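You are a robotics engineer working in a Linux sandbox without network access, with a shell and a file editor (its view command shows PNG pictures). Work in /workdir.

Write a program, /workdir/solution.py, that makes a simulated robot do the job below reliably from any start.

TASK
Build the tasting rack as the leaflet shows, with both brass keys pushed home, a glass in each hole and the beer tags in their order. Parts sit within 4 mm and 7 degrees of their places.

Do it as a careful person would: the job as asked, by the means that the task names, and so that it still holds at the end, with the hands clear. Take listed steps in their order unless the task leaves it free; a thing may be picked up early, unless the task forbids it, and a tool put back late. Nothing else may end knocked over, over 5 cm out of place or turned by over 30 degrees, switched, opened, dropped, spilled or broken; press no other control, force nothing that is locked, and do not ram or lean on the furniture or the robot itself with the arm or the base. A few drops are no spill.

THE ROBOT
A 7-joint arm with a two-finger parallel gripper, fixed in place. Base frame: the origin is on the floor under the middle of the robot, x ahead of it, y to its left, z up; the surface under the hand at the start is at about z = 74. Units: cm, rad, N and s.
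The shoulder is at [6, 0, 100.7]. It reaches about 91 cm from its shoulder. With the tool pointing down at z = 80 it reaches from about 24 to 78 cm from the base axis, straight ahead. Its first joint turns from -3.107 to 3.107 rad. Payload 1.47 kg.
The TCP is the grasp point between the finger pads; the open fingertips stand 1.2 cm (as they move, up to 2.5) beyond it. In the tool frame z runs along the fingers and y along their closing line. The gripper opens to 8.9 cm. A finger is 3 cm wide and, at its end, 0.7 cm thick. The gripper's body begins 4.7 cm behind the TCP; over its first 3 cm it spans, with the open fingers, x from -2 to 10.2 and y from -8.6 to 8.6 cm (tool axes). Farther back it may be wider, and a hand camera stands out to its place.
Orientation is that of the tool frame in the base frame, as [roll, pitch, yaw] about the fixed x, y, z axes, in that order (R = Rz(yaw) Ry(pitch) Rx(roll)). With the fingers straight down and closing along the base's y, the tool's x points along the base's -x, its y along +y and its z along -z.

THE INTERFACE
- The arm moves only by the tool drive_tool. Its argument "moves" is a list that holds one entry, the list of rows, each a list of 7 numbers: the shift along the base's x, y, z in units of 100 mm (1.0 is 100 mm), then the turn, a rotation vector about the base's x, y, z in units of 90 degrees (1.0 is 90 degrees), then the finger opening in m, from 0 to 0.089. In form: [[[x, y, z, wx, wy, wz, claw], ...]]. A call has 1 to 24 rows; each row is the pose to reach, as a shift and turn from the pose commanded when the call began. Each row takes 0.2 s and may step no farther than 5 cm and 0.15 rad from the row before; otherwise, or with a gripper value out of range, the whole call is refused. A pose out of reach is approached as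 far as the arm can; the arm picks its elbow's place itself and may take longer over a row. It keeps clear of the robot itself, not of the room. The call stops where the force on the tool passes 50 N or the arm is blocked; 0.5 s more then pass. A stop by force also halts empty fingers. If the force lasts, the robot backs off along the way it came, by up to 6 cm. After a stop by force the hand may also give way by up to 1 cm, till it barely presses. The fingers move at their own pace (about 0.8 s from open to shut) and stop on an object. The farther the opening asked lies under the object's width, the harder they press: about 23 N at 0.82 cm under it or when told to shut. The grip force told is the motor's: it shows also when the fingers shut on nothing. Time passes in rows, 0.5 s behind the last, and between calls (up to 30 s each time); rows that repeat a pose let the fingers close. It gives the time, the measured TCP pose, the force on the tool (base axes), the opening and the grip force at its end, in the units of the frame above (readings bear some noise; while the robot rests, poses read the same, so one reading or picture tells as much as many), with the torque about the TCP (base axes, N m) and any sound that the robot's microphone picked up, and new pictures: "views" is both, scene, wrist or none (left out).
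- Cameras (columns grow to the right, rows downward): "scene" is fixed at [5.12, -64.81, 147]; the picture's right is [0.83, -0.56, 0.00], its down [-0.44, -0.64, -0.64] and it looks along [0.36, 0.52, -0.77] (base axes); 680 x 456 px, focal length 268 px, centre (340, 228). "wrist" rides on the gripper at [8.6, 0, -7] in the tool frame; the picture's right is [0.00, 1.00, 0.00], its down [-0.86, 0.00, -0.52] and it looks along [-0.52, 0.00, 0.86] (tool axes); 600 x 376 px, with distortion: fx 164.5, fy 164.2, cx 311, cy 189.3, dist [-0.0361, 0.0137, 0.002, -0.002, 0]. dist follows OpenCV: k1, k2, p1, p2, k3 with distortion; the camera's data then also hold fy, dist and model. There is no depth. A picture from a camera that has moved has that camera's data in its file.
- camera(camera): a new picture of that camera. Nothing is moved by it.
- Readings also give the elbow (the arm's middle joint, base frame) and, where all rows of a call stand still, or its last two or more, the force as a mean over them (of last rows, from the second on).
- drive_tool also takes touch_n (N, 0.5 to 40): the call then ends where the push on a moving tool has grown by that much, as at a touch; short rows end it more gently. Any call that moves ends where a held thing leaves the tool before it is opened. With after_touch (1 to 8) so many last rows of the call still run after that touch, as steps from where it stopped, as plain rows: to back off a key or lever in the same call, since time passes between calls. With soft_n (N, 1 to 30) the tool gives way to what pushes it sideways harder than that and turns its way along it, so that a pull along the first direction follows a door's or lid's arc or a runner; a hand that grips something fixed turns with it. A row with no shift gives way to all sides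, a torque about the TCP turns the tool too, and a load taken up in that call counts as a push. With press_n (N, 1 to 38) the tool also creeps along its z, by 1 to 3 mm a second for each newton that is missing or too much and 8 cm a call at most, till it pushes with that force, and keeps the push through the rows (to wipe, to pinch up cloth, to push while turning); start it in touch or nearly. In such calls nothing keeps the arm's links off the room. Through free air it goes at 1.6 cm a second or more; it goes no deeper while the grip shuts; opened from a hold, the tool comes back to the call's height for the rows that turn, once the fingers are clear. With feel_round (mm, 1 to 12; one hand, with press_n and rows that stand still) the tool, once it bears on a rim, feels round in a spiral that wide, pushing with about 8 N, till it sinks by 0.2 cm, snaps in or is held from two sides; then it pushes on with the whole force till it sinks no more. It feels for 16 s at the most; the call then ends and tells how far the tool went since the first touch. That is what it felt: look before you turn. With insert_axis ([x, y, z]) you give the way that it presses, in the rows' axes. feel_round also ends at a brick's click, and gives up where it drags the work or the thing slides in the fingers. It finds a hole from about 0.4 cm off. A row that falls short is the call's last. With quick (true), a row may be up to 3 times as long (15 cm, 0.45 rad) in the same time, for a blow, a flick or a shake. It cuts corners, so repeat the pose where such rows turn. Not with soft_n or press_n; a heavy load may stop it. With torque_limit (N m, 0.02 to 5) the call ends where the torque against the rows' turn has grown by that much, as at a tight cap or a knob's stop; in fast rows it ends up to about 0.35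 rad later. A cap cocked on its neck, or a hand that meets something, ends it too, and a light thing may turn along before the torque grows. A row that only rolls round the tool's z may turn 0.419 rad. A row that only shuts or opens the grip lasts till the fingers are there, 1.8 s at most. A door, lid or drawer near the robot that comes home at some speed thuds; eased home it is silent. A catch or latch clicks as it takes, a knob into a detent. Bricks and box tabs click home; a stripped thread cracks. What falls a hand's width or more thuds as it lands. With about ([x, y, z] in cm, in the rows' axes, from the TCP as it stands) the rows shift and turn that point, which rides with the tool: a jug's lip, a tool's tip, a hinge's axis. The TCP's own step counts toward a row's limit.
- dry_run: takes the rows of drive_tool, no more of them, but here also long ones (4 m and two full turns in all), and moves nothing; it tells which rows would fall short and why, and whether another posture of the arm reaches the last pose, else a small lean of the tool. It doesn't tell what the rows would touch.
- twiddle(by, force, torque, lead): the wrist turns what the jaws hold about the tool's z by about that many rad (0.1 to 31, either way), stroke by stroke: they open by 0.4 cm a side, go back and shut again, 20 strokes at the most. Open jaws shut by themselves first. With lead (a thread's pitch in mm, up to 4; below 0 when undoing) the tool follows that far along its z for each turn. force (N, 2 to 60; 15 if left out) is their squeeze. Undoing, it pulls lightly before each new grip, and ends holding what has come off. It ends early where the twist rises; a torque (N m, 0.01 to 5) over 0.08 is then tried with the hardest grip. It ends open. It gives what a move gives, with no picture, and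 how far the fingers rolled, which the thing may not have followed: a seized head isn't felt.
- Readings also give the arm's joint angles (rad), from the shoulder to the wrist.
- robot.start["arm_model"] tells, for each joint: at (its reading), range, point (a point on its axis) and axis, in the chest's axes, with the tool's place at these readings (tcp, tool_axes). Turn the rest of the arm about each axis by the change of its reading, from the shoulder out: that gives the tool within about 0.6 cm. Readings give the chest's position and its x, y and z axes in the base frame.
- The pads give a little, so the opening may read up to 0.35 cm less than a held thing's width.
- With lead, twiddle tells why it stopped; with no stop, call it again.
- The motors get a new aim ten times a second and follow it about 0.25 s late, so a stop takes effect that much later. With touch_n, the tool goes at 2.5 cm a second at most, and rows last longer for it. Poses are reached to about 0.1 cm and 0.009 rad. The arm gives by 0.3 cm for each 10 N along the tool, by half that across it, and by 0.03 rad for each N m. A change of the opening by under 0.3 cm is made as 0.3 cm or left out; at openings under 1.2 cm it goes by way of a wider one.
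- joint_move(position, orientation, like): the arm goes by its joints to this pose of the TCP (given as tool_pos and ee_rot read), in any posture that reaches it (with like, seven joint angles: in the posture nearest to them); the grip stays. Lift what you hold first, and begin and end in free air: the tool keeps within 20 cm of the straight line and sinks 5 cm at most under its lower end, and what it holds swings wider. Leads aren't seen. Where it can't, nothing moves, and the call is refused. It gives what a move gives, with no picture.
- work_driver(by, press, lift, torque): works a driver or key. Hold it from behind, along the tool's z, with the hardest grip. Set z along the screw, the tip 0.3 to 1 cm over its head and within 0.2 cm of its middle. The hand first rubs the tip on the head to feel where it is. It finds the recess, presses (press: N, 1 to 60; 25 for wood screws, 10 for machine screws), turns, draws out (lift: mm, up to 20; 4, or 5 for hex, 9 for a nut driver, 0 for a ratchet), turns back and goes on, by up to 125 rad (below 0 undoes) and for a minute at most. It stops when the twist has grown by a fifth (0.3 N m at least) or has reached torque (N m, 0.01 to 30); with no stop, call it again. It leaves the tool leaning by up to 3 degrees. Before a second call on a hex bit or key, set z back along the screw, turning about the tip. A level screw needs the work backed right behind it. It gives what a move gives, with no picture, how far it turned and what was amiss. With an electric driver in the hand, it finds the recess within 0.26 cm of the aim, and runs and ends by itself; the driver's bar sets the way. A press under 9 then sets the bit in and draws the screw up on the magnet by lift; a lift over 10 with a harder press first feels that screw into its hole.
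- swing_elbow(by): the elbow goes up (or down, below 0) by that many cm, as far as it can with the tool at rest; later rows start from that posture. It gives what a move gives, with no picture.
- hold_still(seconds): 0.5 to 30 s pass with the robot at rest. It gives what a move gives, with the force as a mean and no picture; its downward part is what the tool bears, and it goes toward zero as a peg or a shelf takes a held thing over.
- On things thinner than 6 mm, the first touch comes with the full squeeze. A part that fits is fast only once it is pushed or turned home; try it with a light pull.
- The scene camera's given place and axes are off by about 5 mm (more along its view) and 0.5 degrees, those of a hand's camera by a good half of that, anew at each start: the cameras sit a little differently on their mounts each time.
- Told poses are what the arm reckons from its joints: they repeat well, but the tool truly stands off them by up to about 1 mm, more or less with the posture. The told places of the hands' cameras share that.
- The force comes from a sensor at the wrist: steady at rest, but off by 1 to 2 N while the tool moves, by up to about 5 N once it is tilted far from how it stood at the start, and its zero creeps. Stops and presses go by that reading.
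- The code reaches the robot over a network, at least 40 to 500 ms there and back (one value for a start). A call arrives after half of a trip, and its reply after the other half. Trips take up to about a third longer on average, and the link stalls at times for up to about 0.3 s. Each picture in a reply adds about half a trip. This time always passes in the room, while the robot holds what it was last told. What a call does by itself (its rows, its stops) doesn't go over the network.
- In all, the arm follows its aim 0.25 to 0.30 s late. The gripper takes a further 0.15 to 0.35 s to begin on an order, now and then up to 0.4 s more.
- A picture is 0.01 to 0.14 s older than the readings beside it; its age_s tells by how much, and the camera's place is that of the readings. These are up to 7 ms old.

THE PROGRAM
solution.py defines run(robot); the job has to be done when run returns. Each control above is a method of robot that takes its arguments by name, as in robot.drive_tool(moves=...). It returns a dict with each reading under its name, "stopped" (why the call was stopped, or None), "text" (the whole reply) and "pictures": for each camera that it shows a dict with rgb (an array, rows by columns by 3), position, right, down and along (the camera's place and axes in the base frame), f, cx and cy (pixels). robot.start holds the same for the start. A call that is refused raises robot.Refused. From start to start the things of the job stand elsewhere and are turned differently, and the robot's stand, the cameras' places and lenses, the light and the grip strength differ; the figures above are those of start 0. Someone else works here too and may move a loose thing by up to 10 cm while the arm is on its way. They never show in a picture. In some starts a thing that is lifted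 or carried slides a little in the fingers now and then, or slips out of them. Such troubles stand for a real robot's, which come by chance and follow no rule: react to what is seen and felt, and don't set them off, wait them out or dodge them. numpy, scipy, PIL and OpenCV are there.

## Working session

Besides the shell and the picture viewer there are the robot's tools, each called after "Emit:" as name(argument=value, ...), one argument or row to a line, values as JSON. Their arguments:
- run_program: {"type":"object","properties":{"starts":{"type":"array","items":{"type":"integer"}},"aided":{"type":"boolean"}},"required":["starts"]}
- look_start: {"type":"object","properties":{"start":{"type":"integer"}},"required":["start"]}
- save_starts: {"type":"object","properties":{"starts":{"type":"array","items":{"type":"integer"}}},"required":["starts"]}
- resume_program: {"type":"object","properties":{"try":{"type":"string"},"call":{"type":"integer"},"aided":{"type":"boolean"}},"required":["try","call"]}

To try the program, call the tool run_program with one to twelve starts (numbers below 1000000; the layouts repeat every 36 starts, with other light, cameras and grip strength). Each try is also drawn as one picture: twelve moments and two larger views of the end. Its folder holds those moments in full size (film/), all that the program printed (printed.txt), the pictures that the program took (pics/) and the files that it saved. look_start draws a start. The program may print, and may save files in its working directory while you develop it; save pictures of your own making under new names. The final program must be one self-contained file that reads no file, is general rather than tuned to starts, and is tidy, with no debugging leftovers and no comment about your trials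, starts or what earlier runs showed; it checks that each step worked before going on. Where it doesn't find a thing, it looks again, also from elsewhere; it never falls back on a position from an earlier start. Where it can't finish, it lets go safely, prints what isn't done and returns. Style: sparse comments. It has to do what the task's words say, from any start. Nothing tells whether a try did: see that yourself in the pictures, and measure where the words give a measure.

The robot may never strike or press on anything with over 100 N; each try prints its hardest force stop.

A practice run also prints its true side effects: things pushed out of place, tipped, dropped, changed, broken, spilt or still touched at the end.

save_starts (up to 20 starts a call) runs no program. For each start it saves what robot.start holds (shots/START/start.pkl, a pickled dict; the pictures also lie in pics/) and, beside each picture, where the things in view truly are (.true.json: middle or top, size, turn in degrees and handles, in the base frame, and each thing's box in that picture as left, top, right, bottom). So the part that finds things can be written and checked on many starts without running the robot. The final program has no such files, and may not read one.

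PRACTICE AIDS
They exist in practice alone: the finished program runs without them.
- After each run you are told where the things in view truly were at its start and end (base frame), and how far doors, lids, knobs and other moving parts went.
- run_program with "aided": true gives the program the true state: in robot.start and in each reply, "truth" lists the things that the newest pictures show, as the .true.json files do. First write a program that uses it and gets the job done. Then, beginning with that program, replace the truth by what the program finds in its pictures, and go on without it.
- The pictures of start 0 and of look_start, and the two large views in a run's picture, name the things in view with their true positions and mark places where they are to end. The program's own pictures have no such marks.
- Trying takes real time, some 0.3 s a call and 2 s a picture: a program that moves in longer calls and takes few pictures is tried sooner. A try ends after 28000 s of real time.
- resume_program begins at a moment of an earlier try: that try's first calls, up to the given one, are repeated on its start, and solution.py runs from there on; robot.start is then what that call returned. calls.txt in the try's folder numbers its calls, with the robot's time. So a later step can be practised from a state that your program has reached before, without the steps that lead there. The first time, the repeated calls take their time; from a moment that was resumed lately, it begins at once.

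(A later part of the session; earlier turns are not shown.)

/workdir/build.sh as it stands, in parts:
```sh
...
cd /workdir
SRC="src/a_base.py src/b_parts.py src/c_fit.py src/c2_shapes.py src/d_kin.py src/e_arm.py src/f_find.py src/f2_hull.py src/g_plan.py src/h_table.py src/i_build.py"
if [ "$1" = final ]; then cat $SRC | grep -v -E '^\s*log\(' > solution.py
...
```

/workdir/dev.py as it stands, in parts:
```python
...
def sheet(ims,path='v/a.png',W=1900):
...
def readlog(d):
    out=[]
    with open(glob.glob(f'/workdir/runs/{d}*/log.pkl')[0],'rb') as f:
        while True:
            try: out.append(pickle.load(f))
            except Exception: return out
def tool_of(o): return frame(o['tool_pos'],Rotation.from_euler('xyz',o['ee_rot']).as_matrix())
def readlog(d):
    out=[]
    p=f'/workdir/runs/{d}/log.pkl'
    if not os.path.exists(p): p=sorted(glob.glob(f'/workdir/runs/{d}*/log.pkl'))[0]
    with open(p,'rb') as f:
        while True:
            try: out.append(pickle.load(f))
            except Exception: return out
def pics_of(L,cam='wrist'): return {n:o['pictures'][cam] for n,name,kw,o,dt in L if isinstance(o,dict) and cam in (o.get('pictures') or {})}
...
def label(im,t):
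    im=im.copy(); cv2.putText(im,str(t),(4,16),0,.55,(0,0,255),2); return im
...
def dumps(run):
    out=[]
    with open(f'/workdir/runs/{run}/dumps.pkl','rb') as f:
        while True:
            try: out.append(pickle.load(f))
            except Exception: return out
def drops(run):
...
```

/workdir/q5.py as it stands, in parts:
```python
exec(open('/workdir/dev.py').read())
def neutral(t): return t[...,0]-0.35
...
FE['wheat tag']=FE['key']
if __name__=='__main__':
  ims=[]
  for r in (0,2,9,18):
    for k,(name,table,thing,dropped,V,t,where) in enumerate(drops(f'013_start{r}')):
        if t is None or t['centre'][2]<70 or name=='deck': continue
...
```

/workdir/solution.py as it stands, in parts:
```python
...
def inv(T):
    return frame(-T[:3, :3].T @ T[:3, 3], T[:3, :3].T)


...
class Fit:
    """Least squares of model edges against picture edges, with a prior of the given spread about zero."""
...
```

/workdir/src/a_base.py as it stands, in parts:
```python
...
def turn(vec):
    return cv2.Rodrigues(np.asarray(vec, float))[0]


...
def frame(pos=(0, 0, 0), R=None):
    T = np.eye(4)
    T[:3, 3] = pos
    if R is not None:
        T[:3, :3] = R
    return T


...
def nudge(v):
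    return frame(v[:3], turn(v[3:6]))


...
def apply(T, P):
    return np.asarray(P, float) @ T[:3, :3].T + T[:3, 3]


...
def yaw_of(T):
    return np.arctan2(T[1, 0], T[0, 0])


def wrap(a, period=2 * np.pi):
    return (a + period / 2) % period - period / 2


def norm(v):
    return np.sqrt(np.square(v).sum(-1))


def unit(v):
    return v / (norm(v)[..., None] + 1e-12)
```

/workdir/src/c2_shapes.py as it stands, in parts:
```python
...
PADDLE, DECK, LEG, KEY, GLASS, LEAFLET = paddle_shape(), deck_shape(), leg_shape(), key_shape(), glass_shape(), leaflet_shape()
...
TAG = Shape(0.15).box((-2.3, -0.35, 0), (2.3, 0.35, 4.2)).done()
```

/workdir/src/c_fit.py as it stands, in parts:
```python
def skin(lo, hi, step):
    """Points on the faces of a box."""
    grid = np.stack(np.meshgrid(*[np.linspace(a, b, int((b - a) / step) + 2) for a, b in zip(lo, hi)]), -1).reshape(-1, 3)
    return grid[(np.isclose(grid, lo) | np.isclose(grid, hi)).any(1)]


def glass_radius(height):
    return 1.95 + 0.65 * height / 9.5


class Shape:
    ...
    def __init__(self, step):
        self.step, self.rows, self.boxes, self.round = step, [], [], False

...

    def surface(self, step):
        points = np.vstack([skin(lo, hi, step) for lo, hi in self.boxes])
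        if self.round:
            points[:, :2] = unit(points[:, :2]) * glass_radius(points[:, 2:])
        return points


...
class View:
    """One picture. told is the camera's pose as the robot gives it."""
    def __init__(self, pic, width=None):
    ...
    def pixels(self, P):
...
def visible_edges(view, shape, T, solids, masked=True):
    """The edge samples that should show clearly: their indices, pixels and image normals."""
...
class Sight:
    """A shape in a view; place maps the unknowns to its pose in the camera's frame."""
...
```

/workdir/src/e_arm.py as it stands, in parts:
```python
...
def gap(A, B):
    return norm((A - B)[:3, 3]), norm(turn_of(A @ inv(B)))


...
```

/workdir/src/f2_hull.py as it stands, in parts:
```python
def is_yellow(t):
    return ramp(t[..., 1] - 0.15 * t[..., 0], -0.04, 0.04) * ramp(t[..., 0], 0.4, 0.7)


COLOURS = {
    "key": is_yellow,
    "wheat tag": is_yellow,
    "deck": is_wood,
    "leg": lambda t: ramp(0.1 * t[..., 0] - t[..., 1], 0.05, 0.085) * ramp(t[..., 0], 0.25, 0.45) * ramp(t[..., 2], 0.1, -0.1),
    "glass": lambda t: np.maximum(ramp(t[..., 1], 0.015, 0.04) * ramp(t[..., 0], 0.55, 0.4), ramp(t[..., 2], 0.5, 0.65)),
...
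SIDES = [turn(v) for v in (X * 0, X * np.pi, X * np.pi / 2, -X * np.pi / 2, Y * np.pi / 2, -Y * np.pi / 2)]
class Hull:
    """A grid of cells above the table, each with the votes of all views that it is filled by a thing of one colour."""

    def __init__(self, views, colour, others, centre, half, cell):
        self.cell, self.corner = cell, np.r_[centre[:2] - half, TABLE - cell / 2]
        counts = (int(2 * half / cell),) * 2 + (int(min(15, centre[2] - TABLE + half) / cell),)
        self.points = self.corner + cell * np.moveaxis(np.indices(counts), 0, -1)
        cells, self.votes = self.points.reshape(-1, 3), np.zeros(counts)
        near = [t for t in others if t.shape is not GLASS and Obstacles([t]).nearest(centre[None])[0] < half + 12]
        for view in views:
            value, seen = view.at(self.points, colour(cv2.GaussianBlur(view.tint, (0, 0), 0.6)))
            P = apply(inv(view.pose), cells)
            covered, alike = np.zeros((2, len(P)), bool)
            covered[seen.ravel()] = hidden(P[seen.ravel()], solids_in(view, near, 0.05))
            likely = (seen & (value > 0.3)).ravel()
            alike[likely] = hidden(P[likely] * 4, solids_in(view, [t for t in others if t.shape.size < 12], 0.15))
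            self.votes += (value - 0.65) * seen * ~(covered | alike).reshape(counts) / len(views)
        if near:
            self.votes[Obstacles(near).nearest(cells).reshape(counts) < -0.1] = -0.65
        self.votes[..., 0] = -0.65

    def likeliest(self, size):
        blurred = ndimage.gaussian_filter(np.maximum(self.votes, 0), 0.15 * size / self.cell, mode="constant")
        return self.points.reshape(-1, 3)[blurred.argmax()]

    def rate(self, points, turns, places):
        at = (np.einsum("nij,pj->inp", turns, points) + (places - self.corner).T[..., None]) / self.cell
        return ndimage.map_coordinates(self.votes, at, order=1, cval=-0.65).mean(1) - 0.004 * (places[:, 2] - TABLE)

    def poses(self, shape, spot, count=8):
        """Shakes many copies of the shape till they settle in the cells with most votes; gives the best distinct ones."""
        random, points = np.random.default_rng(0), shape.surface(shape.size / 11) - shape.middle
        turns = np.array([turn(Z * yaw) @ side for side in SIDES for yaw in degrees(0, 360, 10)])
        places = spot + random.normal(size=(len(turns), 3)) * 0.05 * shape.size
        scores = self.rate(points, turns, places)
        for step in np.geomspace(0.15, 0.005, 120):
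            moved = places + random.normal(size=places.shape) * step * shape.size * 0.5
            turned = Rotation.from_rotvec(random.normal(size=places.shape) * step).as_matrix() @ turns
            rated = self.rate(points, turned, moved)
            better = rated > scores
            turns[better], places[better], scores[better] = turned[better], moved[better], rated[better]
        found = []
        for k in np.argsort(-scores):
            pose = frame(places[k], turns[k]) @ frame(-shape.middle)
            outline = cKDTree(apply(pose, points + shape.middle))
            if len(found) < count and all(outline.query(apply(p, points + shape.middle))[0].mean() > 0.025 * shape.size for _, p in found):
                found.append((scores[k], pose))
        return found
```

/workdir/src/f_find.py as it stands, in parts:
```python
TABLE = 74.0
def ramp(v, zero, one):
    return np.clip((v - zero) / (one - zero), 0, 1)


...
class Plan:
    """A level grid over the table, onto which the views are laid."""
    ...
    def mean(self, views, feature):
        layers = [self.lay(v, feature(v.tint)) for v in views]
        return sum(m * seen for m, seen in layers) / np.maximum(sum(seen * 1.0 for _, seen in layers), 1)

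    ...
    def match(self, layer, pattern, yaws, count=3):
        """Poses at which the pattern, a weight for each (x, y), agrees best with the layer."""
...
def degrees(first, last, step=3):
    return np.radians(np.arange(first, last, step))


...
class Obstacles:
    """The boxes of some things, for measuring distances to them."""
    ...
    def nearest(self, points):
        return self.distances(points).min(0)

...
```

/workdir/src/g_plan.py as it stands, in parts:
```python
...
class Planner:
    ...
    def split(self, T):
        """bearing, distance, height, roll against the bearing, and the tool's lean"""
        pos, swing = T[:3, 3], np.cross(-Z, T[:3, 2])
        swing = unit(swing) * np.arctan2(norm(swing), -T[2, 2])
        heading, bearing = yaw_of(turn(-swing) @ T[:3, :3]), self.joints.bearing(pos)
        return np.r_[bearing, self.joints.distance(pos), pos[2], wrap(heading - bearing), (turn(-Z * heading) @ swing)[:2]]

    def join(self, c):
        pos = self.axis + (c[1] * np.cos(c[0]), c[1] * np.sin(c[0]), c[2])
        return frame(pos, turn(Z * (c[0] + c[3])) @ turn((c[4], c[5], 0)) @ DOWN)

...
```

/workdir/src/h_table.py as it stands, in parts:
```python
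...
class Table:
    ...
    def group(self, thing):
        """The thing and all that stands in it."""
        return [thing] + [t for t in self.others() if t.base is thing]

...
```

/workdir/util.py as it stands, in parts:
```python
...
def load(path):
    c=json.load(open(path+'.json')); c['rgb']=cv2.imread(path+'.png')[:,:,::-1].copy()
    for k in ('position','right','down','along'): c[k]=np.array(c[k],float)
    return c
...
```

```bash
cd /workdir && python3 - <<'E'
p='src/f2_hull.py'; s=open(p).read()
a=s.index('        if near:\n')
s=s[:a]+'''        if near:
            self.votes[Obstacles(near).nearest(cells).reshape(counts) < -cell] = -0.65

    def likeliest(self, size):
        blurred = ndimage.gaussian_filter(np.maximum(self.votes, 0), 0.15 * size / self.cell, mode="constant")
        return self.points.reshape(-1, 3)[blurred.argmax()]

    def rate(self, points, turns, places):
        at = (np.einsum("nij,pj->inp", turns, points) + (places - self.corner).T[..., None]) / self.cell
        return ndimage.map_coordinates(self.votes, at, order=1, cval=-0.65).mean(1) - 0.004 * (places[:, 2] - TABLE)

    def poses(self, shape, points, spot, count=12):
        """Shakes many copies of the shape till its points lie in the cells with most votes; gives the best distinct ones."""
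        random, points = np.random.default_rng(0), points - shape.middle
        turns = np.array([turn(Z * yaw) @ side for side in SIDES for yaw in degrees(0, 360, 10)])
        places = spot + random.normal(size=(len(turns), 3)) * 0.05 * shape.size
        scores = self.rate(points, turns, places)
        for step in np.geomspace(0.12, 0.005, 120):
            moved = places + random.normal(size=places.shape) * step * shape.size * 0.5
            turned = Rotation.from_rotvec(random.normal(size=places.shape) * step).as_matrix() @ turns
            rated = self.rate(points, turned, moved)
            better = rated > scores
            turns[better], places[better], scores[better] = turned[better], moved[better], rated[better]
        found = []
        for k in np.argsort(-scores):
            pose = frame(places[k], turns[k]) @ frame(-shape.middle)
            if len(found) < count and all(gap(pose, other)[1] > 0.6 for other in found):
                found.append(pose)
        return found
'''
s=s.replace("np.r_[centre[:2] - half, TABLE - cell / 2]","np.r_[centre[:2] - half, TABLE - cell / 2]")
open(p,'w').write(s)
E
cat > q6.py <<'E'
exec(open('/workdir/dev.py').read())
import time
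def alldrops(runs=(0,2,9,18)):
    for r in runs:
        D=drops(f'013_start{r}'); known=KNOWN.setdefault(r,{})
        for k,d in enumerate(D):
            if d[5] is None or d[5]['centre'][2]<70 or (r,k)==(9,1): continue
            for i,p in known.items():
                if d[1].all[i] is not d[2] and i in [D[j][1].all.index(D[j][2]) for j in range(k)]: d[1].all[i].pose=p
            yield (r,k),d
try: KNOWN=pickle.load(open('known.pkl','rb'))
except Exception: KNOWN={}
def tilt_of(T): return np.degrees(np.arccos(T[2,2]))
if __name__=='__main__':
  for key,(name,table,thing,dropped,V,t,where) in alldrops():
    if name=='deck' or (len(sys.argv)>1 and not any(a in name for a in sys.argv[1:])): continue
    others=table.others(thing); c=np.array(t['centre']); shape=thing.shape
    spot=Hull(V,COLOURS[name],others,dropped[:3,3],15,.5).likeliest(shape.size)
    pts=shape.surface(shape.size/11)
    if shape is TAG: pts=pts[np.abs(pts[:,2]-2.9)>.8]
    H=Hull(V,COLOURS[name],others,spot,shape.size*.5+1.5,shape.size/40); found=H.poses(shape,pts,spot)
    R=[]
    for n,p in enumerate(found):
        thing.pose=p
        fit,move=table.fit([thing],V,spread=(.3,.3,.3,.1,.1,.1),reaches=(3,2,1.5,1.5)); q=move@p
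        sc=H.rate(pts,q[None,:3,:3],q[None,:3,3])[0]
        R.append((fit.share+sc,q,' | #%d %.2f %.2f %d %.2f %3.0f'%(n,sc,fit.share,fit.matches,norm(apply(q,shape.middle)-c),tilt_of(q))))
    R.sort(key=lambda r:-r[0]); KNOWN[key[0]][table.all.index(thing)]=R[0][1]
    print(key,name[:5],t['tilt'],'seed %.1f'%norm(spot-c),''.join(r[2] for r in R[:4]),flush=True)
  pickle.dump(KNOWN,open('known.pkl','wb'))
E
OMP_NUM_THREADS=1 python3 q6.py
```

```text
(0, 0) key 0 seed 0.9  | #2 -0.11 0.99 416 0.12   2 | #0 -0.10 0.94 328 0.12   4 | #6 -0.16 0.74 347 0.06 176 | #7 -0.13 0.56 252 0.44  71
(0, 1) leg 66 seed 0.7  | #1 0.17 0.72 749 0.14  65 | #0 0.17 0.71 747 0.14  65 | #2 0.11 0.31 259 1.61  99 | #3 0.11 0.30 254 1.62  99
(0, 2) pilsn 90 seed 1.1  | #1 0.27 0.88 398 0.17  90 | #0 0.27 0.88 398 0.17  90 | #11 0.16 0.88 399 0.17  90 | #2 0.21 0.56 309 0.22   4
(0, 3) wheat 90 seed 0.4  | #0 0.12 0.89 382 0.14  90 | #1 0.12 0.89 381 0.14  90 | #6 0.12 0.89 383 0.14  90 | #7 0.12 0.89 380 0.14  90
(0, 4) pale  90 seed 0.9  | #5 0.01 0.50 174 1.33  97 | #6 0.00 0.48 172 1.30  94 | #0 0.11 0.37 111 1.56  88 | #3 0.10 0.37 123 1.48  89
(0, 5) key 90 seed 0.5  | #8 0.02 0.86 458 0.12  95 | #6 0.03 0.61 238 1.42  89 | #7 0.02 0.60 222 1.36  80 | #5 -0.05 0.63 276 0.28  66
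(0, 6) amber 90 seed 1.0  | #1 0.30 0.95 333 0.18  87 | #0 0.30 0.94 334 0.18  87 | #6 0.24 0.95 337 0.17  93 | #7 0.24 0.95 339 0.16  94
(0, 7) leg 90 seed 1.6  | #0 0.14 0.84 716 0.10  90 | #1 0.14 0.84 714 0.10  90 | #3 0.09 0.35 285 1.46  95 | #10 0.08 0.37 308 0.12  88
(0, 8) stout 90 seed 1.8  | #9 -0.16 0.69 245 0.37  78 | #0 -0.14 0.64 239 0.59  89 | #2 -0.17 0.59 219 0.51 104 | #7 -0.18 0.56 187 0.35  85
(0, 10) glass 86 seed 0.4  | #8 -0.11 0.65 30 0.21  87 | #0 -0.09 0.62 35 0.35  87 | #1 -0.17 0.56 20 0.53  90 | #3 -0.23 0.51 18 0.93  96
(2, 0) key 90 seed 1.2  | #4 -0.14 0.74 332 0.13  85 | #3 -0.16 0.70 261 1.61  91 | #0 -0.09 0.52 245 0.44   5 | #7 -0.15 0.51 267 0.71  83
(2, 1) leg 90 seed 0.8  | #1 0.05 0.78 666 0.19  90 | #0 0.05 0.77 662 0.19  90 | #3 0.03 0.48 397 0.25  86 | #2 0.03 0.47 393 0.25  85
(2, 2) pilsn 90 seed 1.2  | #1 0.23 0.86 367 0.10  88 | #0 0.23 0.85 364 0.11  88 | #3 0.13 0.33 203 1.91  28 | #5 0.00 0.44 220 2.33  34
(2, 3) wheat 0 seed 0.6  | #4 0.20 0.83 547 0.16 179 | #5 0.20 0.83 546 0.15 179 | #7 0.19 0.83 548 0.16   1 | #6 0.19 0.82 542 0.16   1
(2, 4) pale  90 seed 1.0  | #9 0.16 0.95 485 0.21  92 | #3 0.16 0.95 481 0.21  92 | #4 0.15 0.95 483 0.21  88 | #2 0.15 0.94 481 0.21  88
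(2, 5) key 0 seed 1.0  | #3 -0.14 0.66 253 1.44  88 | #0 -0.08 0.56 240 0.33  27 | #5 -0.13 0.60 269 0.58  71 | #11 -0.14 0.58 212 1.37  91
(2, 6) amber 90 seed 1.1  | #0 0.33 0.94 406 0.22  90 | #1 0.33 0.94 403 0.22  90 | #4 0.29 0.95 403 0.22  91 | #5 0.29 0.95 401 0.22  90
(2, 7) leg 90 seed 0.8  | #1 -0.01 0.77 601 0.09  90 | #0 -0.01 0.77 599 0.09  90 | #2 -0.00 0.38 258 0.48  96 | #3 -0.00 0.37 244 0.45  95
(2, 8) stout 0 seed 13.8  | #0 -0.14 0.33 105 14.93  91 | #9 -0.17 0.34 89 14.60  87 | #11 -0.16 0.29 114 14.65  91 | #3 -0.16 0.28 105 14.35  93
(9, 0) key 90 seed 0.8  | #4 -0.07 0.88 303 0.13  93 | #6 -0.09 0.82 306 0.15  81 | #0 -0.06 0.53 209 0.59  14 | #9 -0.12 0.57 192 0.46 167
(9, 2) wheat 90 seed 0.9  | #0 0.16 0.94 424 0.11  91 | #1 0.16 0.93 422 0.11  91 | #2 0.15 0.93 422 0.11  89 | #3 0.15 0.93 421 0.11  89
(9, 3) pale  90 seed 0.9  | #0 0.08 0.91 338 0.06  90 | #1 0.08 0.91 338 0.06  90 | #4 0.08 0.92 341 0.07  91 | #3 0.08 0.92 341 0.07  91
(9, 4) key 90 seed 0.8  | #3 -0.07 0.93 358 0.14  94 | #1 -0.06 0.61 284 0.31  56 | #8 -0.12 0.67 159 1.35  90 | #7 -0.14 0.60 155 1.34  93
(9, 5) amber 80 seed 1.0  | #1 0.15 0.74 246 0.34  93 | #0 0.12 0.76 272 0.26  88 | #9 0.11 0.64 255 0.46  91 | #8 0.12 0.57 249 0.39  88
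(9, 6) leg 90 seed 1.7  | #0 0.12 0.81 637 0.13  90 | #1 0.12 0.80 634 0.14  90 | #2 0.08 0.44 359 0.26  91 | #3 0.08 0.43 351 0.25  90
(9, 8) glass 86 seed 1.0  | #1 -0.14 0.74 26 0.59  92 | #3 -0.07 0.63 22 0.46  88 | #0 -0.13 0.60 21 0.59  91 | #2 -0.05 0.44 16 0.55  86
(18, 0) leg 62 seed 1.2  | #1 0.18 0.79 631 0.08  62 | #0 0.18 0.79 636 0.08  62 | #3 0.17 0.38 309 1.33 112 | #2 0.17 0.35 275 1.36 114
(18, 2) wheat 0 seed 0.3  | #4 0.11 0.96 436 0.07 180 | #5 0.11 0.96 434 0.07 180 | #6 0.10 0.96 435 0.07   0 | #7 0.10 0.96 430 0.07   0
(18, 3) pale  0 seed 0.6  | #1 0.27 0.92 647 0.03   0 | #0 0.27 0.92 646 0.03   0 | #7 0.23 0.92 647 0.03 180 | #6 0.23 0.92 643 0.03 180
(18, 4) amber 90 seed 0.9  | #1 0.15 0.94 370 0.14  90 | #0 0.15 0.94 370 0.14  90 | #4 0.14 0.94 371 0.14  90 | #5 0.14 0.93 370 0.14  90
(18, 5) leg 0 seed 13.2  | #0 0.17 0.88 437 14.53  94 | #2 0.17 0.88 435 14.53  94 | #7 0.14 0.44 308 14.22  96 | #6 0.14 0.37 286 13.84  99
(18, 6) stout 90 seed 1.1  | #10 -0.16 0.90 338 0.17  95 | #7 -0.08 0.51 247 1.81  23 | #8 -0.04 0.44 215 2.00  17 | #6 -0.07 0.43 203 2.33  24
(18, 8) glass 86 seed 0.8  | #1 -0.06 0.49 18 0.98  83 | #4 -0.05 0.44 17 1.26  81 | #0 -0.07 0.43 16 0.99  83 | #6 -0.07 0.36 37 1.22  87
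```

```bash
cd /workdir && cat > q7.py <<'E'
exec(open('/workdir/q6.py').read().split("if __name__")[0])
ims=[]
for key,(name,table,thing,dropped,V,t,where) in alldrops():
    if not any(a in name for a in sys.argv[1:]): continue
    h=16 if name=='key' else 32 if 'tag' in name else 55
    for v in V:
        uv=v.pixels(apply(inv(v.pose),[t['centre']]))[0].astype(int)
        f=(COLOURS[name](cv2.GaussianBlur(v.tint,(0,0),.6))*255).astype(np.uint8)
        for im in (bgr(v),np.dstack([f]*3)):
            im=cv2.copyMakeBorder(im,100,100,100,100,0)[uv[1]+100-h:uv[1]+100+h,uv[0]+100-h:uv[0]+100+h]
            ims.append(cv2.resize(im,(140,140),interpolation=cv2.INTER_CUBIC) if im.shape[:2]==(2*h,2*h) else np.zeros((140,140,3),np.uint8))
sheet(ims,W=1400)
E
python3 q7.py key stout
```

```text
(no output)
```

View /workdir/v/a.png

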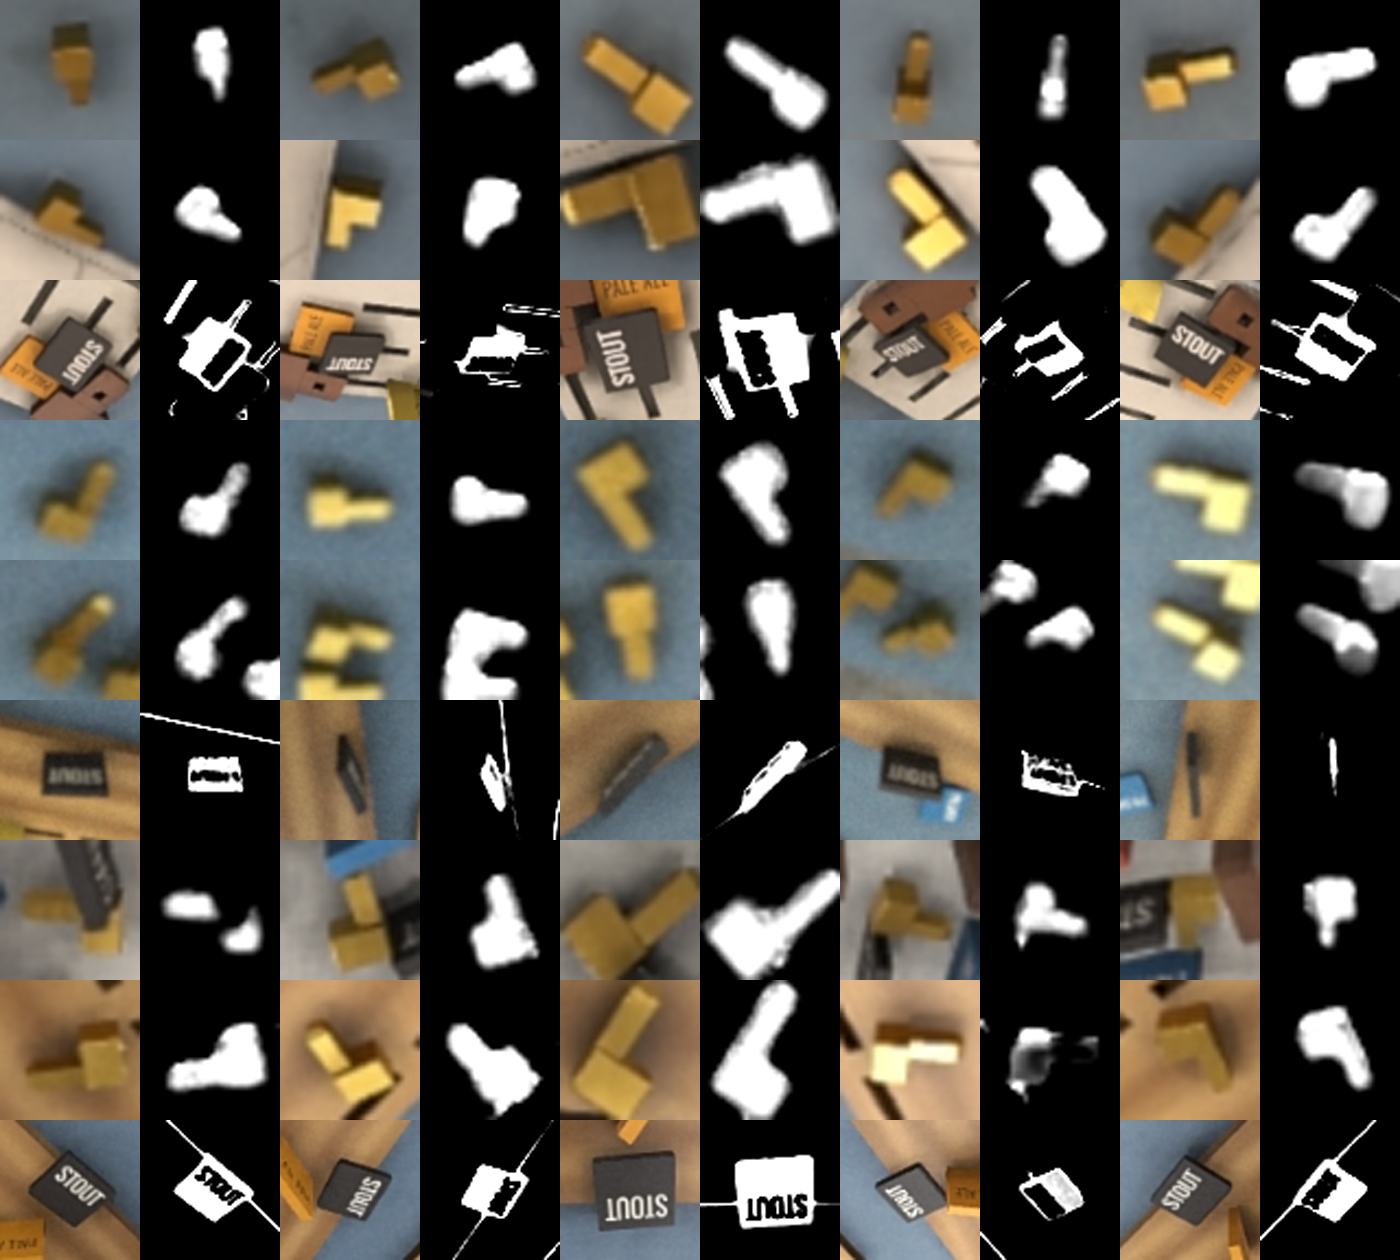

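```bash
cd /workdir && python3 - <<'E'
p='src/f2_hull.py'; s=open(p).read()
s=s.replace('''    return ramp(t[..., 1] - 0.15 * t[..., 0], -0.04, 0.04) * ramp(t[..., 0], 0.4, 0.7)
''','''    shine = ramp(t[..., 2], 0.4, 0.55)
    return ramp(t[..., 1] - 0.15 * t[..., 0] + 0.06 * shine, -0.045, 0.02) * ramp(t[..., 0] + 0.2 * shine, 0.35, 0.6)
''')
s=s.replace('''    def __init__(self, views, colour, others, centre, half, cell):
''','''    def __init__(self, views, thing, others, centre, half, cell):
''')
s=s.replace('''            value, seen = view.at(self.points, colour(cv2.GaussianBlur(view.tint, (0, 0), 0.6)))
''','''            mask = COLOURS[thing.name](cv2.GaussianBlur(view.tint, (0, 0), 0.6)).astype(np.float32)
            gaps = np.ones((9, 9) if thing.shape in (TAG, GLASS) else (3, 3), np.uint8)
            value, seen = view.at(self.points, cv2.morphologyEx(mask, cv2.MORPH_CLOSE, gaps))
''')
s=s.replace('''        self.cell, self.corner = cell, np.r_[centre[:2] - half, TABLE - cell / 2]
''','''        self.cell, self.corner = cell, np.r_[centre[:2] - half, TABLE - cell / 2]
        self.shape, self.grains = thing.shape, thing.shape.surface(thing.shape.size / 11, 0.15) - thing.shape.middle
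''')
a=s.index('    def likeliest')
s=s[:a]+'''    def likeliest(self):
        blurred = ndimage.gaussian_filter(np.maximum(self.votes, 0), 0.15 * self.shape.size / self.cell, mode="constant")
        return self.points.reshape(-1, 3)[blurred.argmax()]

    def rate(self, turns, middles):
        at = (np.einsum("nij,pj->inp", turns, self.grains) + (middles - self.corner).T[..., None]) / self.cell
        return ndimage.map_coordinates(self.votes, at, order=1, cval=-0.65).mean(1) - 0.004 * (middles[:, 2] - TABLE)

    def poses(self, spot, tilting, count=8):
        """Shakes many copies of the shape till they lie in the cells with most votes; gives the best distinct ones."""
        random, size = np.random.default_rng(0), self.shape.size
        turns = np.array([turn(Z * yaw) @ side for side in SIDES for yaw in degrees(0, 360, 12)])
        middles = spot + random.normal(size=(len(turns), 3)) * 0.05 * size
        scores = self.rate(turns, middles)
        for step in np.geomspace(0.12, 0.005, 120):
            moved = middles + random.normal(size=middles.shape) * step * size / 2
            turned = Rotation.from_rotvec(random.normal(size=middles.shape) * step * np.array([tilting, tilting, 1])).as_matrix() @ turns
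            rated = self.rate(turned, moved)
            better = rated > scores
            turns[better], middles[better], scores[better] = turned[better], moved[better], rated[better]
        found = []
        for k in np.argsort(-scores):
            pose = frame(middles[k], turns[k]) @ frame(-self.shape.middle)
            if len(found) < count and all(gap(pose, other)[1] > 0.6 for other in found):
                found.append(pose)
        return found
'''
open(p,'w').write(s)
p='src/c_fit.py'; s=open(p).read()
s=s.replace('''    def surface(self, step):
        points = np.vstack([skin(lo, hi, step) for lo, hi in self.boxes])
        if self.round:
            points[:, :2] = unit(points[:, :2]) * glass_radius(points[:, 2:])''','''    def surface(self, step, inset=0.0):
        points = np.vstack([skin(lo + inset, hi - inset, step) for lo, hi in self.boxes])
        if self.round:
            points[:, :2] = unit(points[:, :2]) * (glass_radius(points[:, 2:]) - inset)''')
open(p,'w').write(s)
s=open('q6.py').read()
a=s.index("    spot=Hull")
s=s[:a]+'''    spot=Hull(V,thing,others,dropped[:3,3],15,.5).likeliest()
    H=Hull(V,thing,others,spot,shape.size*.5+1.5,shape.size/40); R=[]
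    for tl in (0,1):
      for n,p in enumerate(H.poses(spot,tl)):
        thing.pose=p
        fit,move=table.fit([thing],V,spread=(.3,.3,.3,.1*tl+1e-4,.1*tl+1e-4,.1),reaches=(4,3,2,1.5,1.5)); q=move@p
        sc=H.rate(q[None,:3,:3],apply(q,shape.middle)[None])[0]
        R.append((fit.share+sc-.03*tl,q,' | %s%d %.2f %.2f %.2f %3.0f'%('FT'[tl],n,sc,fit.share,norm(apply(q,shape.middle)-c),tilt_of(q))))
    R.sort(key=lambda r:-r[0]); KNOWN[key[0]][table.all.index(thing)]=R[0][1]
    nxt=[r for r in R if norm(apply(r[1],shape.middle)-apply(R[0][1],shape.middle))>.25 or abs(tilt_of(r[1])-tilt_of(R[0][1]))>15]
    print(key,name[:5],t['tilt'],'seed %.1f'%norm(spot-c),R[0][2],'  next',''.join(r[2] for r in nxt[:1]),flush=True)
  pickle.dump(KNOWN,open('known.pkl','wb'))
'''
open('q6.py','w').write(s)
E
rm known.pkl; time OMP_NUM_THREADS=1 python3 q6.py
```

```text
(0, 0) key 0 seed 0.9  | F0 0.17 0.99 0.10   0   next  | F2 0.08 0.80 0.08 180
(0, 1) leg 66 seed 0.7  | T0 0.24 0.72 0.14  65   next  | F1 0.14 0.40 0.90  90
(0, 2) pilsn 90 seed 0.7  | F0 0.32 0.90 0.17  90   next  | T7 0.31 0.58 0.18   5
(0, 3) wheat 90 seed 0.4  | F0 0.31 0.90 0.11  90   next  | F7 0.26 0.69 0.36   0
(0, 4) pale  90 seed 0.9  | F0 0.22 0.99 0.16  90   next  | T4 0.18 0.68 0.51  88
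(0, 5) key 90 seed 0.5  | F0 0.26 0.89 0.13  90   next  | F2 0.15 0.64 0.44 180
(0, 6) amber 90 seed 1.0  | T1 0.34 0.95 0.17  87   next  | T4 0.31 0.72 0.43  92
(0, 7) leg 90 seed 1.6  | F0 0.24 0.84 0.10  90   next  | T2 0.14 0.42 1.47  93
(0, 8) stout 90 seed 1.4  | F0 0.06 0.66 0.60  90   next  | F2 0.10 0.60 0.45  90
(0, 10) glass 86 seed 0.4  | T5 0.06 0.86 0.16  86   next  | F2 0.04 0.59 0.19  90
(2, 0) key 90 seed 1.2  | F1 0.18 0.88 0.11  90   next  | F7 0.07 0.69 1.53  90
(2, 1) leg 90 seed 0.8  | F1 0.14 0.78 0.18  90   next  | T2 0.12 0.48 0.28  86
(2, 2) pilsn 90 seed 0.9  | F2 0.30 0.87 0.09  90   next  | F4 0.26 0.53 0.33  90
(2, 3) wheat 0 seed 0.6  | F0 0.32 0.84 0.15 180   next  | F2 0.32 0.83 0.15   0
(2, 4) pale  90 seed 1.0  | T6 0.28 0.95 0.21  88   next  | F2 0.30 0.61 0.37  90
(2, 5) key 0 seed 0.9  | F0 0.20 0.86 0.10   0   next  | F6 0.06 0.76 0.08 180
(2, 6) amber 90 seed 1.0  | F4 0.34 0.97 0.22  90   next  | F1 0.33 0.61 0.45  90
(2, 7) leg 90 seed 0.8  | F1 0.07 0.76 0.08  90   next  | F7 -0.11 0.55 1.90 180
(2, 8) stout 0 seed 0.4  | F1 -0.02 0.85 0.10 180   next  | F5 -0.02 0.85 0.10   0
(9, 0) key 90 seed 0.8  | F1 0.15 0.90 0.14  90   next  | T0 0.16 0.59 0.38  11
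(9, 2) wheat 90 seed 0.9  | F0 0.31 0.94 0.11  90   next  | F4 0.27 0.67 0.36  90
(9, 3) pale  90 seed 0.9  | F3 0.20 0.93 0.06  90   next  | F6 0.17 0.65 0.36  90
(9, 4) key 90 seed 0.8  | F0 0.23 0.96 0.13  90   next  | F4 0.15 0.71 1.39  90
(9, 5) amber 80 seed 0.5  | T2 0.30 0.94 0.17  79   next  | T1 0.30 0.93 0.17 101
(9, 6) leg 90 seed 1.7  | F0 0.23 0.79 0.15  90   next  | F5 0.02 0.44 1.35 180
(9, 8) glass 86 seed 0.6  | F0 0.07 0.69 0.35  90   next  | F3 0.10 0.60 0.39  90
(18, 0) leg 62 seed 1.2  | T0 0.25 0.79 0.09  62   next  | F0 0.22 0.37 1.00  90
(18, 2) wheat 0 seed 0.3  | F3 0.28 0.96 0.07 180   next  | F0 0.28 0.96 0.07   0
(18, 3) pale  0 seed 0.4  | F1 0.31 0.92 0.03 180   next  | F2 0.31 0.92 0.03   0
(18, 4) amber 90 seed 0.7  | F2 0.27 0.95 0.13  90   next  | F7 0.23 0.75 0.18 180
(18, 5) leg 0 seed 13.2  | T0 0.25 0.88 14.53  94   next  | T2 0.22 0.48 14.46  95
(18, 6) stout 90 seed 0.4  | F1 0.17 0.96 0.15  90   next  | T1 0.08 0.71 0.33 107
(18, 8) glass 86 seed 0.5  | F7 0.06 0.50 0.32  90   next  | T3 0.08 0.46 0.94  83
real	5m31.572s
user	5m18.759s
sys	0m6.542s
```

```bash
cd /workdir && cat > q8.py <<'E'
exec(open('/workdir/q6.py').read().split("if __name__")[0])
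for key,(name,table,thing,dropped,V,t,where) in alldrops():
    if name!='deck': continue
    c=np.array(t['centre']); print(key,t['centre'],t['yaw'],t['tilt'])
    t0=time.time()
    for h in (1.2,2.3,3.3):
        plan=Plan(TABLE+h,.4,dropped[:2,3]-30,dropped[:2,3]+30)
        def edges(t):
            g=cv2.GaussianBlur(t,(0,0),1.); return ramp(np.hypot(norm(cv2.Sobel(g,-1,1,0)),norm(cv2.Sobel(g,-1,0,1))),.1,.6)
        plan=Plan(TABLE+h,.25,dropped[:2,3]-31,dropped[:2,3]+31)
        layer=plan.mean(V,edges)
        def outline(x,y):
            d=np.minimum(np.abs(np.maximum(np.abs(x)-19.8,np.abs(y)-3)),np.where(np.abs(x)<15.5,np.abs(np.hypot(wrap(x,6.2),y)-2.44),9))
            return (d<.2)*1.
        for sc,p in plan.match(layer,outline,yaw_of(dropped)+degrees(-20,21,2),2):
            thing.pose=p
            fit,move=table.fit([thing],V,spread=(.5,.5,.5,.05,.05,.03),reaches=(7,5,4,3,2,1.5)); q=move@p
            print('  ',h,'%.2f %.1f > %.2f %.2f %.0f'%(sc,norm(apply(p,DECK.middle)-c),fit.share,norm(apply(q,DECK.middle)-c),tilt_of(q)))
    print(time.time()-t0)
E
OMP_NUM_THREADS=1 python3 q8.py
```

```text
(0, 9) [44.7, 2.5, 76.7] -94.0 0
   1.2 0.76 2.1 > 0.45 2.03 1
   1.2 0.74 6.1 > 0.25 5.60 1
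   2.3 0.78 1.0 > 0.97 0.04 0
   2.3 0.74 6.2 > 0.69 6.21 0
   3.3 0.90 0.2 > 0.97 0.04 0
   3.3 0.81 6.1 > 0.69 6.21 0
4.649616956710815
(2, 9) [49.6, 20.5, 76.6] -68.0 10
   1.2 0.80 2.0 > 0.94 0.14 10
   1.2 0.76 6.7 > 0.32 6.44 5
   2.3 0.83 0.9 > 0.94 0.15 10
   2.3 0.77 6.3 > 0.40 6.20 6
   3.3 0.81 0.2 > 0.94 0.15 10
   3.3 0.78 6.2 > 0.68 6.26 9
4.325330018997192
(9, 7) [54.1, 37.1, 77.5] -28.0 4
   1.2 0.73 2.9 > 0.97 0.13 4
   1.2 0.72 6.9 > 0.32 7.78 2
   2.3 0.75 1.8 > 0.97 0.13 4
   2.3 0.72 6.3 > 0.68 6.21 3
   3.3 0.83 0.8 > 0.97 0.13 4
   3.3 0.74 6.4 > 0.70 6.20 4
4.153372526168823
(18, 7) [55.8, 37.2, 76.7] 133.0 0
   1.2 0.77 2.3 > 0.51 0.82 3
   1.2 0.72 6.6 > 0.32 6.48 1
   2.3 0.80 1.1 > 0.98 0.13 0
   2.3 0.75 6.1 > 0.71 6.11 0
   3.3 0.90 0.2 > 0.98 0.13 0
   3.3 0.80 6.0 > 0.72 6.11 0
4.55509352684021
```

```bash
cd /workdir && cat > q9.py <<'E'
exec(open('/workdir/dev.py').read())
import re
A=[]
for d in sorted(glob.glob('runs/012*')):
    L={n:(name,kw,o) for n,name,kw,o,dt in readlog(d[5:])}; kind=None
    for line in open(d+'/notes.txt'):
        w=line.split()
        if len(w)>2 and w[1]=='pick': kind=w[2] if w[2] in('leg','deck','glass','key') else 'tag'
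        if len(w)>2 and w[1]=='left':
            n=int(w[0]); left=np.array([float(x) for x in re.search(r'\[(.*?)\]',line).group(1).split()])
            while 'touch_n' in L[n-1][1]: n-=1
            a,b=np.array(L[n-1][2]['tool_pos']),np.array(L[int(w[0])][2]['tool_pos'])
            T=tool_of(L[n][2]); R=turn(Z*yaw_of(T))
            A.append((kind,left,left+a-b,R.T@left,d[-2:]))
l=np.array([a[1][:2] for a in A]); p=np.array([a[2][:2] for a in A])
print('rms at contact',l.std(0),l.mean(0),'at approach',p.std(0),'diff',(l-p).std(0),(l-p).mean(0),'corr',np.corrcoef(l.ravel(),p.ravel())[0,1])
for k in('leg','tag'):
    ok=np.array([a[3] for a in A if a[0]==k and a[1][2]<.6]); print(k,len(ok),'ok rms (tool x,y)',np.sqrt((ok[:,:2]**2).mean(0)),np.abs(ok[:,:2]).max(0))
    for a in A:
        if a[0]==k and a[1][2]>=.6: print('   miss',a[4],a[3])
E
python3 q9.py
```

```text
rms at contact [0.041 0.036] [ 0.022 -0.002] at approach [0.039 0.038] diff [0.043 0.035] [ 0.027 -0.01 ] corr 0.40939555487679347
leg 18 ok rms (tool x,y) [0.035 0.031] [0.088 0.081]
   miss 42 [-0.009  0.014  2.016]
   miss 43 [-0.032  0.04   0.816]
   miss 44 [0.045 0.031 0.965]
   miss 46 [0.074 0.002 1.023]
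   miss 47 [-0.012 -0.004  1.083]
   miss 51 [-0.005 -0.033  0.846]
tag 27 ok rms (tool x,y) [0.037 0.037] [0.081 0.083]
   miss 38 [-0.041  0.066  0.973]
   miss 47 [0.092 0.034 1.083]
   miss 47 [-0.063 -0.077  1.571]
   miss 48 [-0.051 -0.008  0.916]
   miss 49 [ 0.029 -0.004  1.144]
   miss 60 [0.074 0.068 1.072]
   miss 60 [-0.07  -0.071  0.888]
   miss 60 [-0.021 -0.021  0.87 ]
```

```bash
cd /workdir && cat > q10.py <<'E'
exec(open('/workdir/dev.py').read())
SH={'leg':LEG,'key':KEY,'deck':DECK}
def cases():
  for d in sorted(glob.glob('runs/012*')):
    L=readlog(d[5:]); P=pics_of(L); R={n:o for n,_,_,o,_ in L}
    for n,kind,name,pose,tool,in_hand,width in dumps(d[5:]):
        if name=='glass': continue
        v=View(P[n],width); v.pose=pose; shape=SH.get(name,TAG)
        tn={'key':'brass key','leg':'rack leg','deck':'glass deck'}.get(name,name)
        c=apply(tool@in_hand,shape.middle); t=min((t for t in R[n]['truth'] if t['name']==tn),key=lambda t:norm(np.array(t['centre'])-c))
        yield d[-2:],n,name,shape,v,tool,in_hand,tool[:3,:3].T@(np.array(t['centre'])-c),t['tilt']
def inspect(view,shape,tool,in_hand):
    held=inv(view.pose)@tool; down=unit(-tool[2,:3]*(1,0,1))
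    def fit(slid,reaches):
        return Fit([Sight(view,shape,lambda x:held@frame(down*slid)@nudge(x)@in_hand,masked=shape is DECK)],
                   (.1+.1*(slid>0),.05,.05+.15*(slid>0),.005,.01+.03*(slid>0),.005),reaches)
    fits=[(slid,fit(slid,(3,2,1.5,1.5))) for slid in (0,1e-3,*np.arange(.3,2.5 if shape in(LEG,) else 1.3 if shape is TAG else .7,.3))]
    slid,f=max(fits,key=lambda c:c[1].matches-3*(c[0]>0))
    return frame(down*slid)@nudge(f.x)@in_hand,[c[1].matches for c in fits],f
if __name__=='__main__':
  E=collections.defaultdict(list)
  for s,n,name,shape,v,tool,in_hand,true,tilt in cases():
    H,m,f=inspect(v,shape,tool,in_hand); est=apply(H,shape.middle)-apply(in_hand,shape.middle)
    E[name.split()[-1]].append(est-true)
    if norm(true)>.2 or norm(est-true)>.17 or np.argmax(m)>1 or m[1]>m[0]+3: print(s,n,name,'true',true.round(2),tilt,'est',est.round(2),np.degrees(f.x[4]).round(1),m)
  for k,e in E.items(): print(k,len(e),np.mean(e,0),np.std(e,0))
E
OMP_NUM_THREADS=1 python3 q10.py
```

```text
38 30 leg true [0.03 0.08 0.01] 1 est [0.03 0.04 0.38] -0.1 [107, 106, 112, 111, 90, 80, 66, 56, 56, 44]
38 46 leg true [-0.03 -0.01 -0.04] 0 est [-0.08  0.03 -0.05] 0.4 [104, 113, 111, 108, 96, 87, 71, 64, 58, 48]
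38 93 key true [-0.12  0.08 -0.13] 0 est [-0.1   0.05  0.29] 2.4 [75, 76, 75, 80]
38 129 key true [ 0.06 -0.05  0.1 ] 0 est [-0.07  0.06  0.38] -0.2 [65, 64, 70, 70]
38 163 wheat tag true [0.03 0.09 0.02] 0 est [-0.06  0.04  0.01] -0.6 [108, 112, 107, 106, 104, 94]
38 210 stout tag true [-0.09  0.05  0.05] 0 est [-0.03  0.05  0.55] -0.2 [93, 100, 94, 101, 96, 89]
42 28 leg true [ 0.05 -0.15 -0.11] 1 est [-0.04  0.02  0.5 ] 0.4 [102, 109, 113, 116, 98, 87, 71, 63, 58, 54]
42 41 leg true [ 0.13 -0.15  2.03] 0 est [-0.01  0.02  2.2 ] 1.6 [73, 74, 86, 91, 87, 93, 109, 116, 119, 121]
43 73 key true [-0.04  0.05  0.07] 0 est [-0.13  0.03  0.16] -2.2 [86, 102, 102, 64]
43 105 key true [0.06 0.06 0.05] 0 est [-0.18  0.04  0.36] 1.8 [77, 76, 80, 84]
43 123 pilsner tag true [-0.03 -0.02 -0.04] 0 est [-0.1   0.02  0.01] -1.5 [136, 146, 113, 108, 108, 97]
43 162 amber tag true [ 0.04 -0.06 -0.02] 0 est [-0.02  0.   -0.01] -0.0 [89, 88, 90, 90, 89, 72]
44 40 leg true [-0.04 -0.07  0.04] 0 est [-0.06  0.01  0.41] -0.3 [101, 111, 114, 112, 111, 105, 77, 71, 66, 67]
44 81 key true [-0.1   0.1   0.18] 4 est [-0.15  0.02  0.2 ] -0.5 [90, 101, 94, 95]
44 116 key true [ 0.05 -0.07 -0.02] 0 est [-0.27  0.02  0.19] 0.6 [90, 100, 104, 72]
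44 135 pilsner tag true [-0.1   0.01  0.12] 0 est [-0.12  0.02  0.13] -1.6 [125, 129, 92, 111, 109, 102]
44 188 stout tag true [-0.12  0.06  0.04] 0 est [-0.14  0.03  0.52] -0.5 [94, 97, 91, 99, 88, 87]
46 29 leg true [ 0.08  0.05 -0.08] 0 est [-0.01  0.03  0.58] 0.3 [99, 105, 110, 112, 102, 93, 86, 64, 57, 54]
47 25 leg true [-0.01  0.03  1.05] 1 est [-0.1   0.05  1.48] -0.1 [80, 81, 103, 102, 110, 112, 115, 110, 101, 82]
47 42 leg true [-0.11 -0.05  0.02] 0 est [-0.13  0.02  0.26] -0.3 [106, 111, 115, 108, 91, 86, 81, 71, 66, 67]
47 55 leg true [-0.02 -0.1  -0.02] 0 est [-0.11  0.02  0.32] -0.9 [106, 110, 114, 110, 98, 87, 73, 70, 68, 70]
47 102 key true [ 0.01 -0.04  0.08] 0 est [-0.19  0.01  0.17] 0.0 [72, 74, 82, 68]
47 170 wheat tag true [ 0.08 -0.03  0.09] 0 est [-0.12  0.02  0.11] -0.7 [110, 113, 114, 106, 98, 91]
47 183 pale ale tag true [ 0.12 -0.06  0.03] 0 est [-0.04  0.02  0.08] -0.1 [98, 98, 102, 84, 78, 73]
47 196 amber tag true [ 0.04 -0.05  0.06] 0 est [-0.15  0.02  0.13] -0.8 [98, 99, 109, 101, 101, 99]
47 209 stout tag true [ 0.07 -0.01  0.53] 0 est [-0.13  0.02  0.58] -0.5 [77, 78, 103, 109, 97, 93]
48 38 leg true [-0.02  0.01  0.01] 0 est [-0.1   0.02  0.28] 1.3 [99, 109, 117, 110, 109, 92, 67, 63, 62, 63]
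48 69 key true [0.02 0.02 0.06] 0 est [-0.  0.  0.] -0.1 [79, 77, 61, 81]
48 110 key true [-0.02  0.07  0.01] 0 est [-0.13  0.02  0.1 ] -1.5 [84, 92, 89, 77]
48 170 amber tag true [-0.09 -0.04  0.09] 0 est [-0.13  0.04  0.  ] -0.3 [102, 110, 98, 100, 97, 87]
49 39 leg true [-0.15 -0.04 -0.11] 0 est [-0.1   0.05  0.61] -0.3 [101, 107, 109, 110, 98, 90, 87, 76, 69, 67]
49 71 key true [-0.07 -0.02  0.06] 0 est [-0.19  0.04  0.29] -1.3 [92, 98, 100, 81]
49 92 key true [-0.09  0.06 -0.06] 0 est [-0.12  0.03  0.03] -2.8 [51, 72, 70, 67]
49 164 stout tag true [-0.16  0.03 -0.06] 0 est [-0.06  0.06  0.86] -0.1 [82, 83, 89, 96, 97, 95]
51 26 leg true [0.12 0.08 0.04] 0 est [-0.15  0.01  0.11] 0.5 [91, 106, 104, 105, 102, 99, 93, 67, 60, 64]
51 39 leg true [ 0.08 -0.01 -0.02] 0 est [-0.1   0.   -0.01] -0.2 [114, 113, 108, 106, 104, 92, 81, 63, 57, 53]
59 25 leg true [ 0.1  -0.07  0.02] 0 est [0.02 0.02 0.36] 0.3 [104, 106, 113, 110, 107, 94, 75, 79, 74, 71]
59 39 leg true [ 0.04 -0.13  0.03] 0 est [-0.04  0.02  0.56] -0.1 [106, 108, 111, 114, 102, 87, 80, 75, 72, 68]
59 53 deck true [ 0.07  0.   -0.01] 0 est [-0.01  0.03 -0.05] -0.0 [104, 108, 105, 74]
59 71 key true [0.12 0.02 0.06] 0 est [-0.22  0.02  0.51] -1.2 [72, 74, 68, 80]
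60 25 leg true [-0.   -0.06 -0.05] 1 est [-0.01  0.01  0.37] 1.1 [105, 111, 116, 112, 109, 100, 87, 81, 76, 83]
60 39 leg true [-0.09 -0.06  0.02] 0 est [0.   0.02 0.38] 0.8 [121, 124, 131, 122, 120, 102, 86, 78, 73, 74]
60 134 wheat tag true [ 0.01 -0.07  0.01] 0 est [-0.03  0.03 -0.01] -0.1 [57, 57, 58, 58, 52, 49]
60 164 amber tag true [ 0.03 -0.1  -0.02] 0 est [-0.06  0.03 -0.01] -0.1 [63, 63, 65, 60, 54, 55]
leg 24 [-0.068  0.049  0.252] [0.07  0.064 0.227]
deck 10 [-0.017  0.008  0.005] [0.045 0.049 0.033]
key 16 [-0.118  0.004  0.15 ] [0.103 0.055 0.143]
tag 35 [-0.051  0.029  0.059] [0.074 0.047 0.192]
```

```bash
cd /workdir && cat > q11.py <<'E'
exec(open('/workdir/q10.py').read().split("if __name__")[0])
want={('46',29),('47',25),('42',41),('49',39),('49',164),('47',209),('38',163),('59',71),('44',81),('38',93),('60',134),('43',123)}
ims=[]
for s,n,name,shape,v,tool,in_hand,true,tilt in cases():
    if (s,n) not in want: continue
    held=inv(v.pose)@tool; T=held@frame(true*(norm(true)>.3)*(0,0,1))@in_hand
    idx,uv,nm=visible_edges(v,shape,T,[],False)
    box=(270,130,352,300); z=3.4
    a=bgr(v,z,box); b=a.copy()
    for p in uv: cv2.circle(b,tuple(np.round(((p-box[:2]+.5)*z-.5)*16).astype(int)),14,(0,255,0),-1,cv2.LINE_AA,4)
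    ims.append(label(b,f'{s}.{n}'))
sheet(ims,W=1700)
E
python3 q11.py
```

```text
(no output)
```

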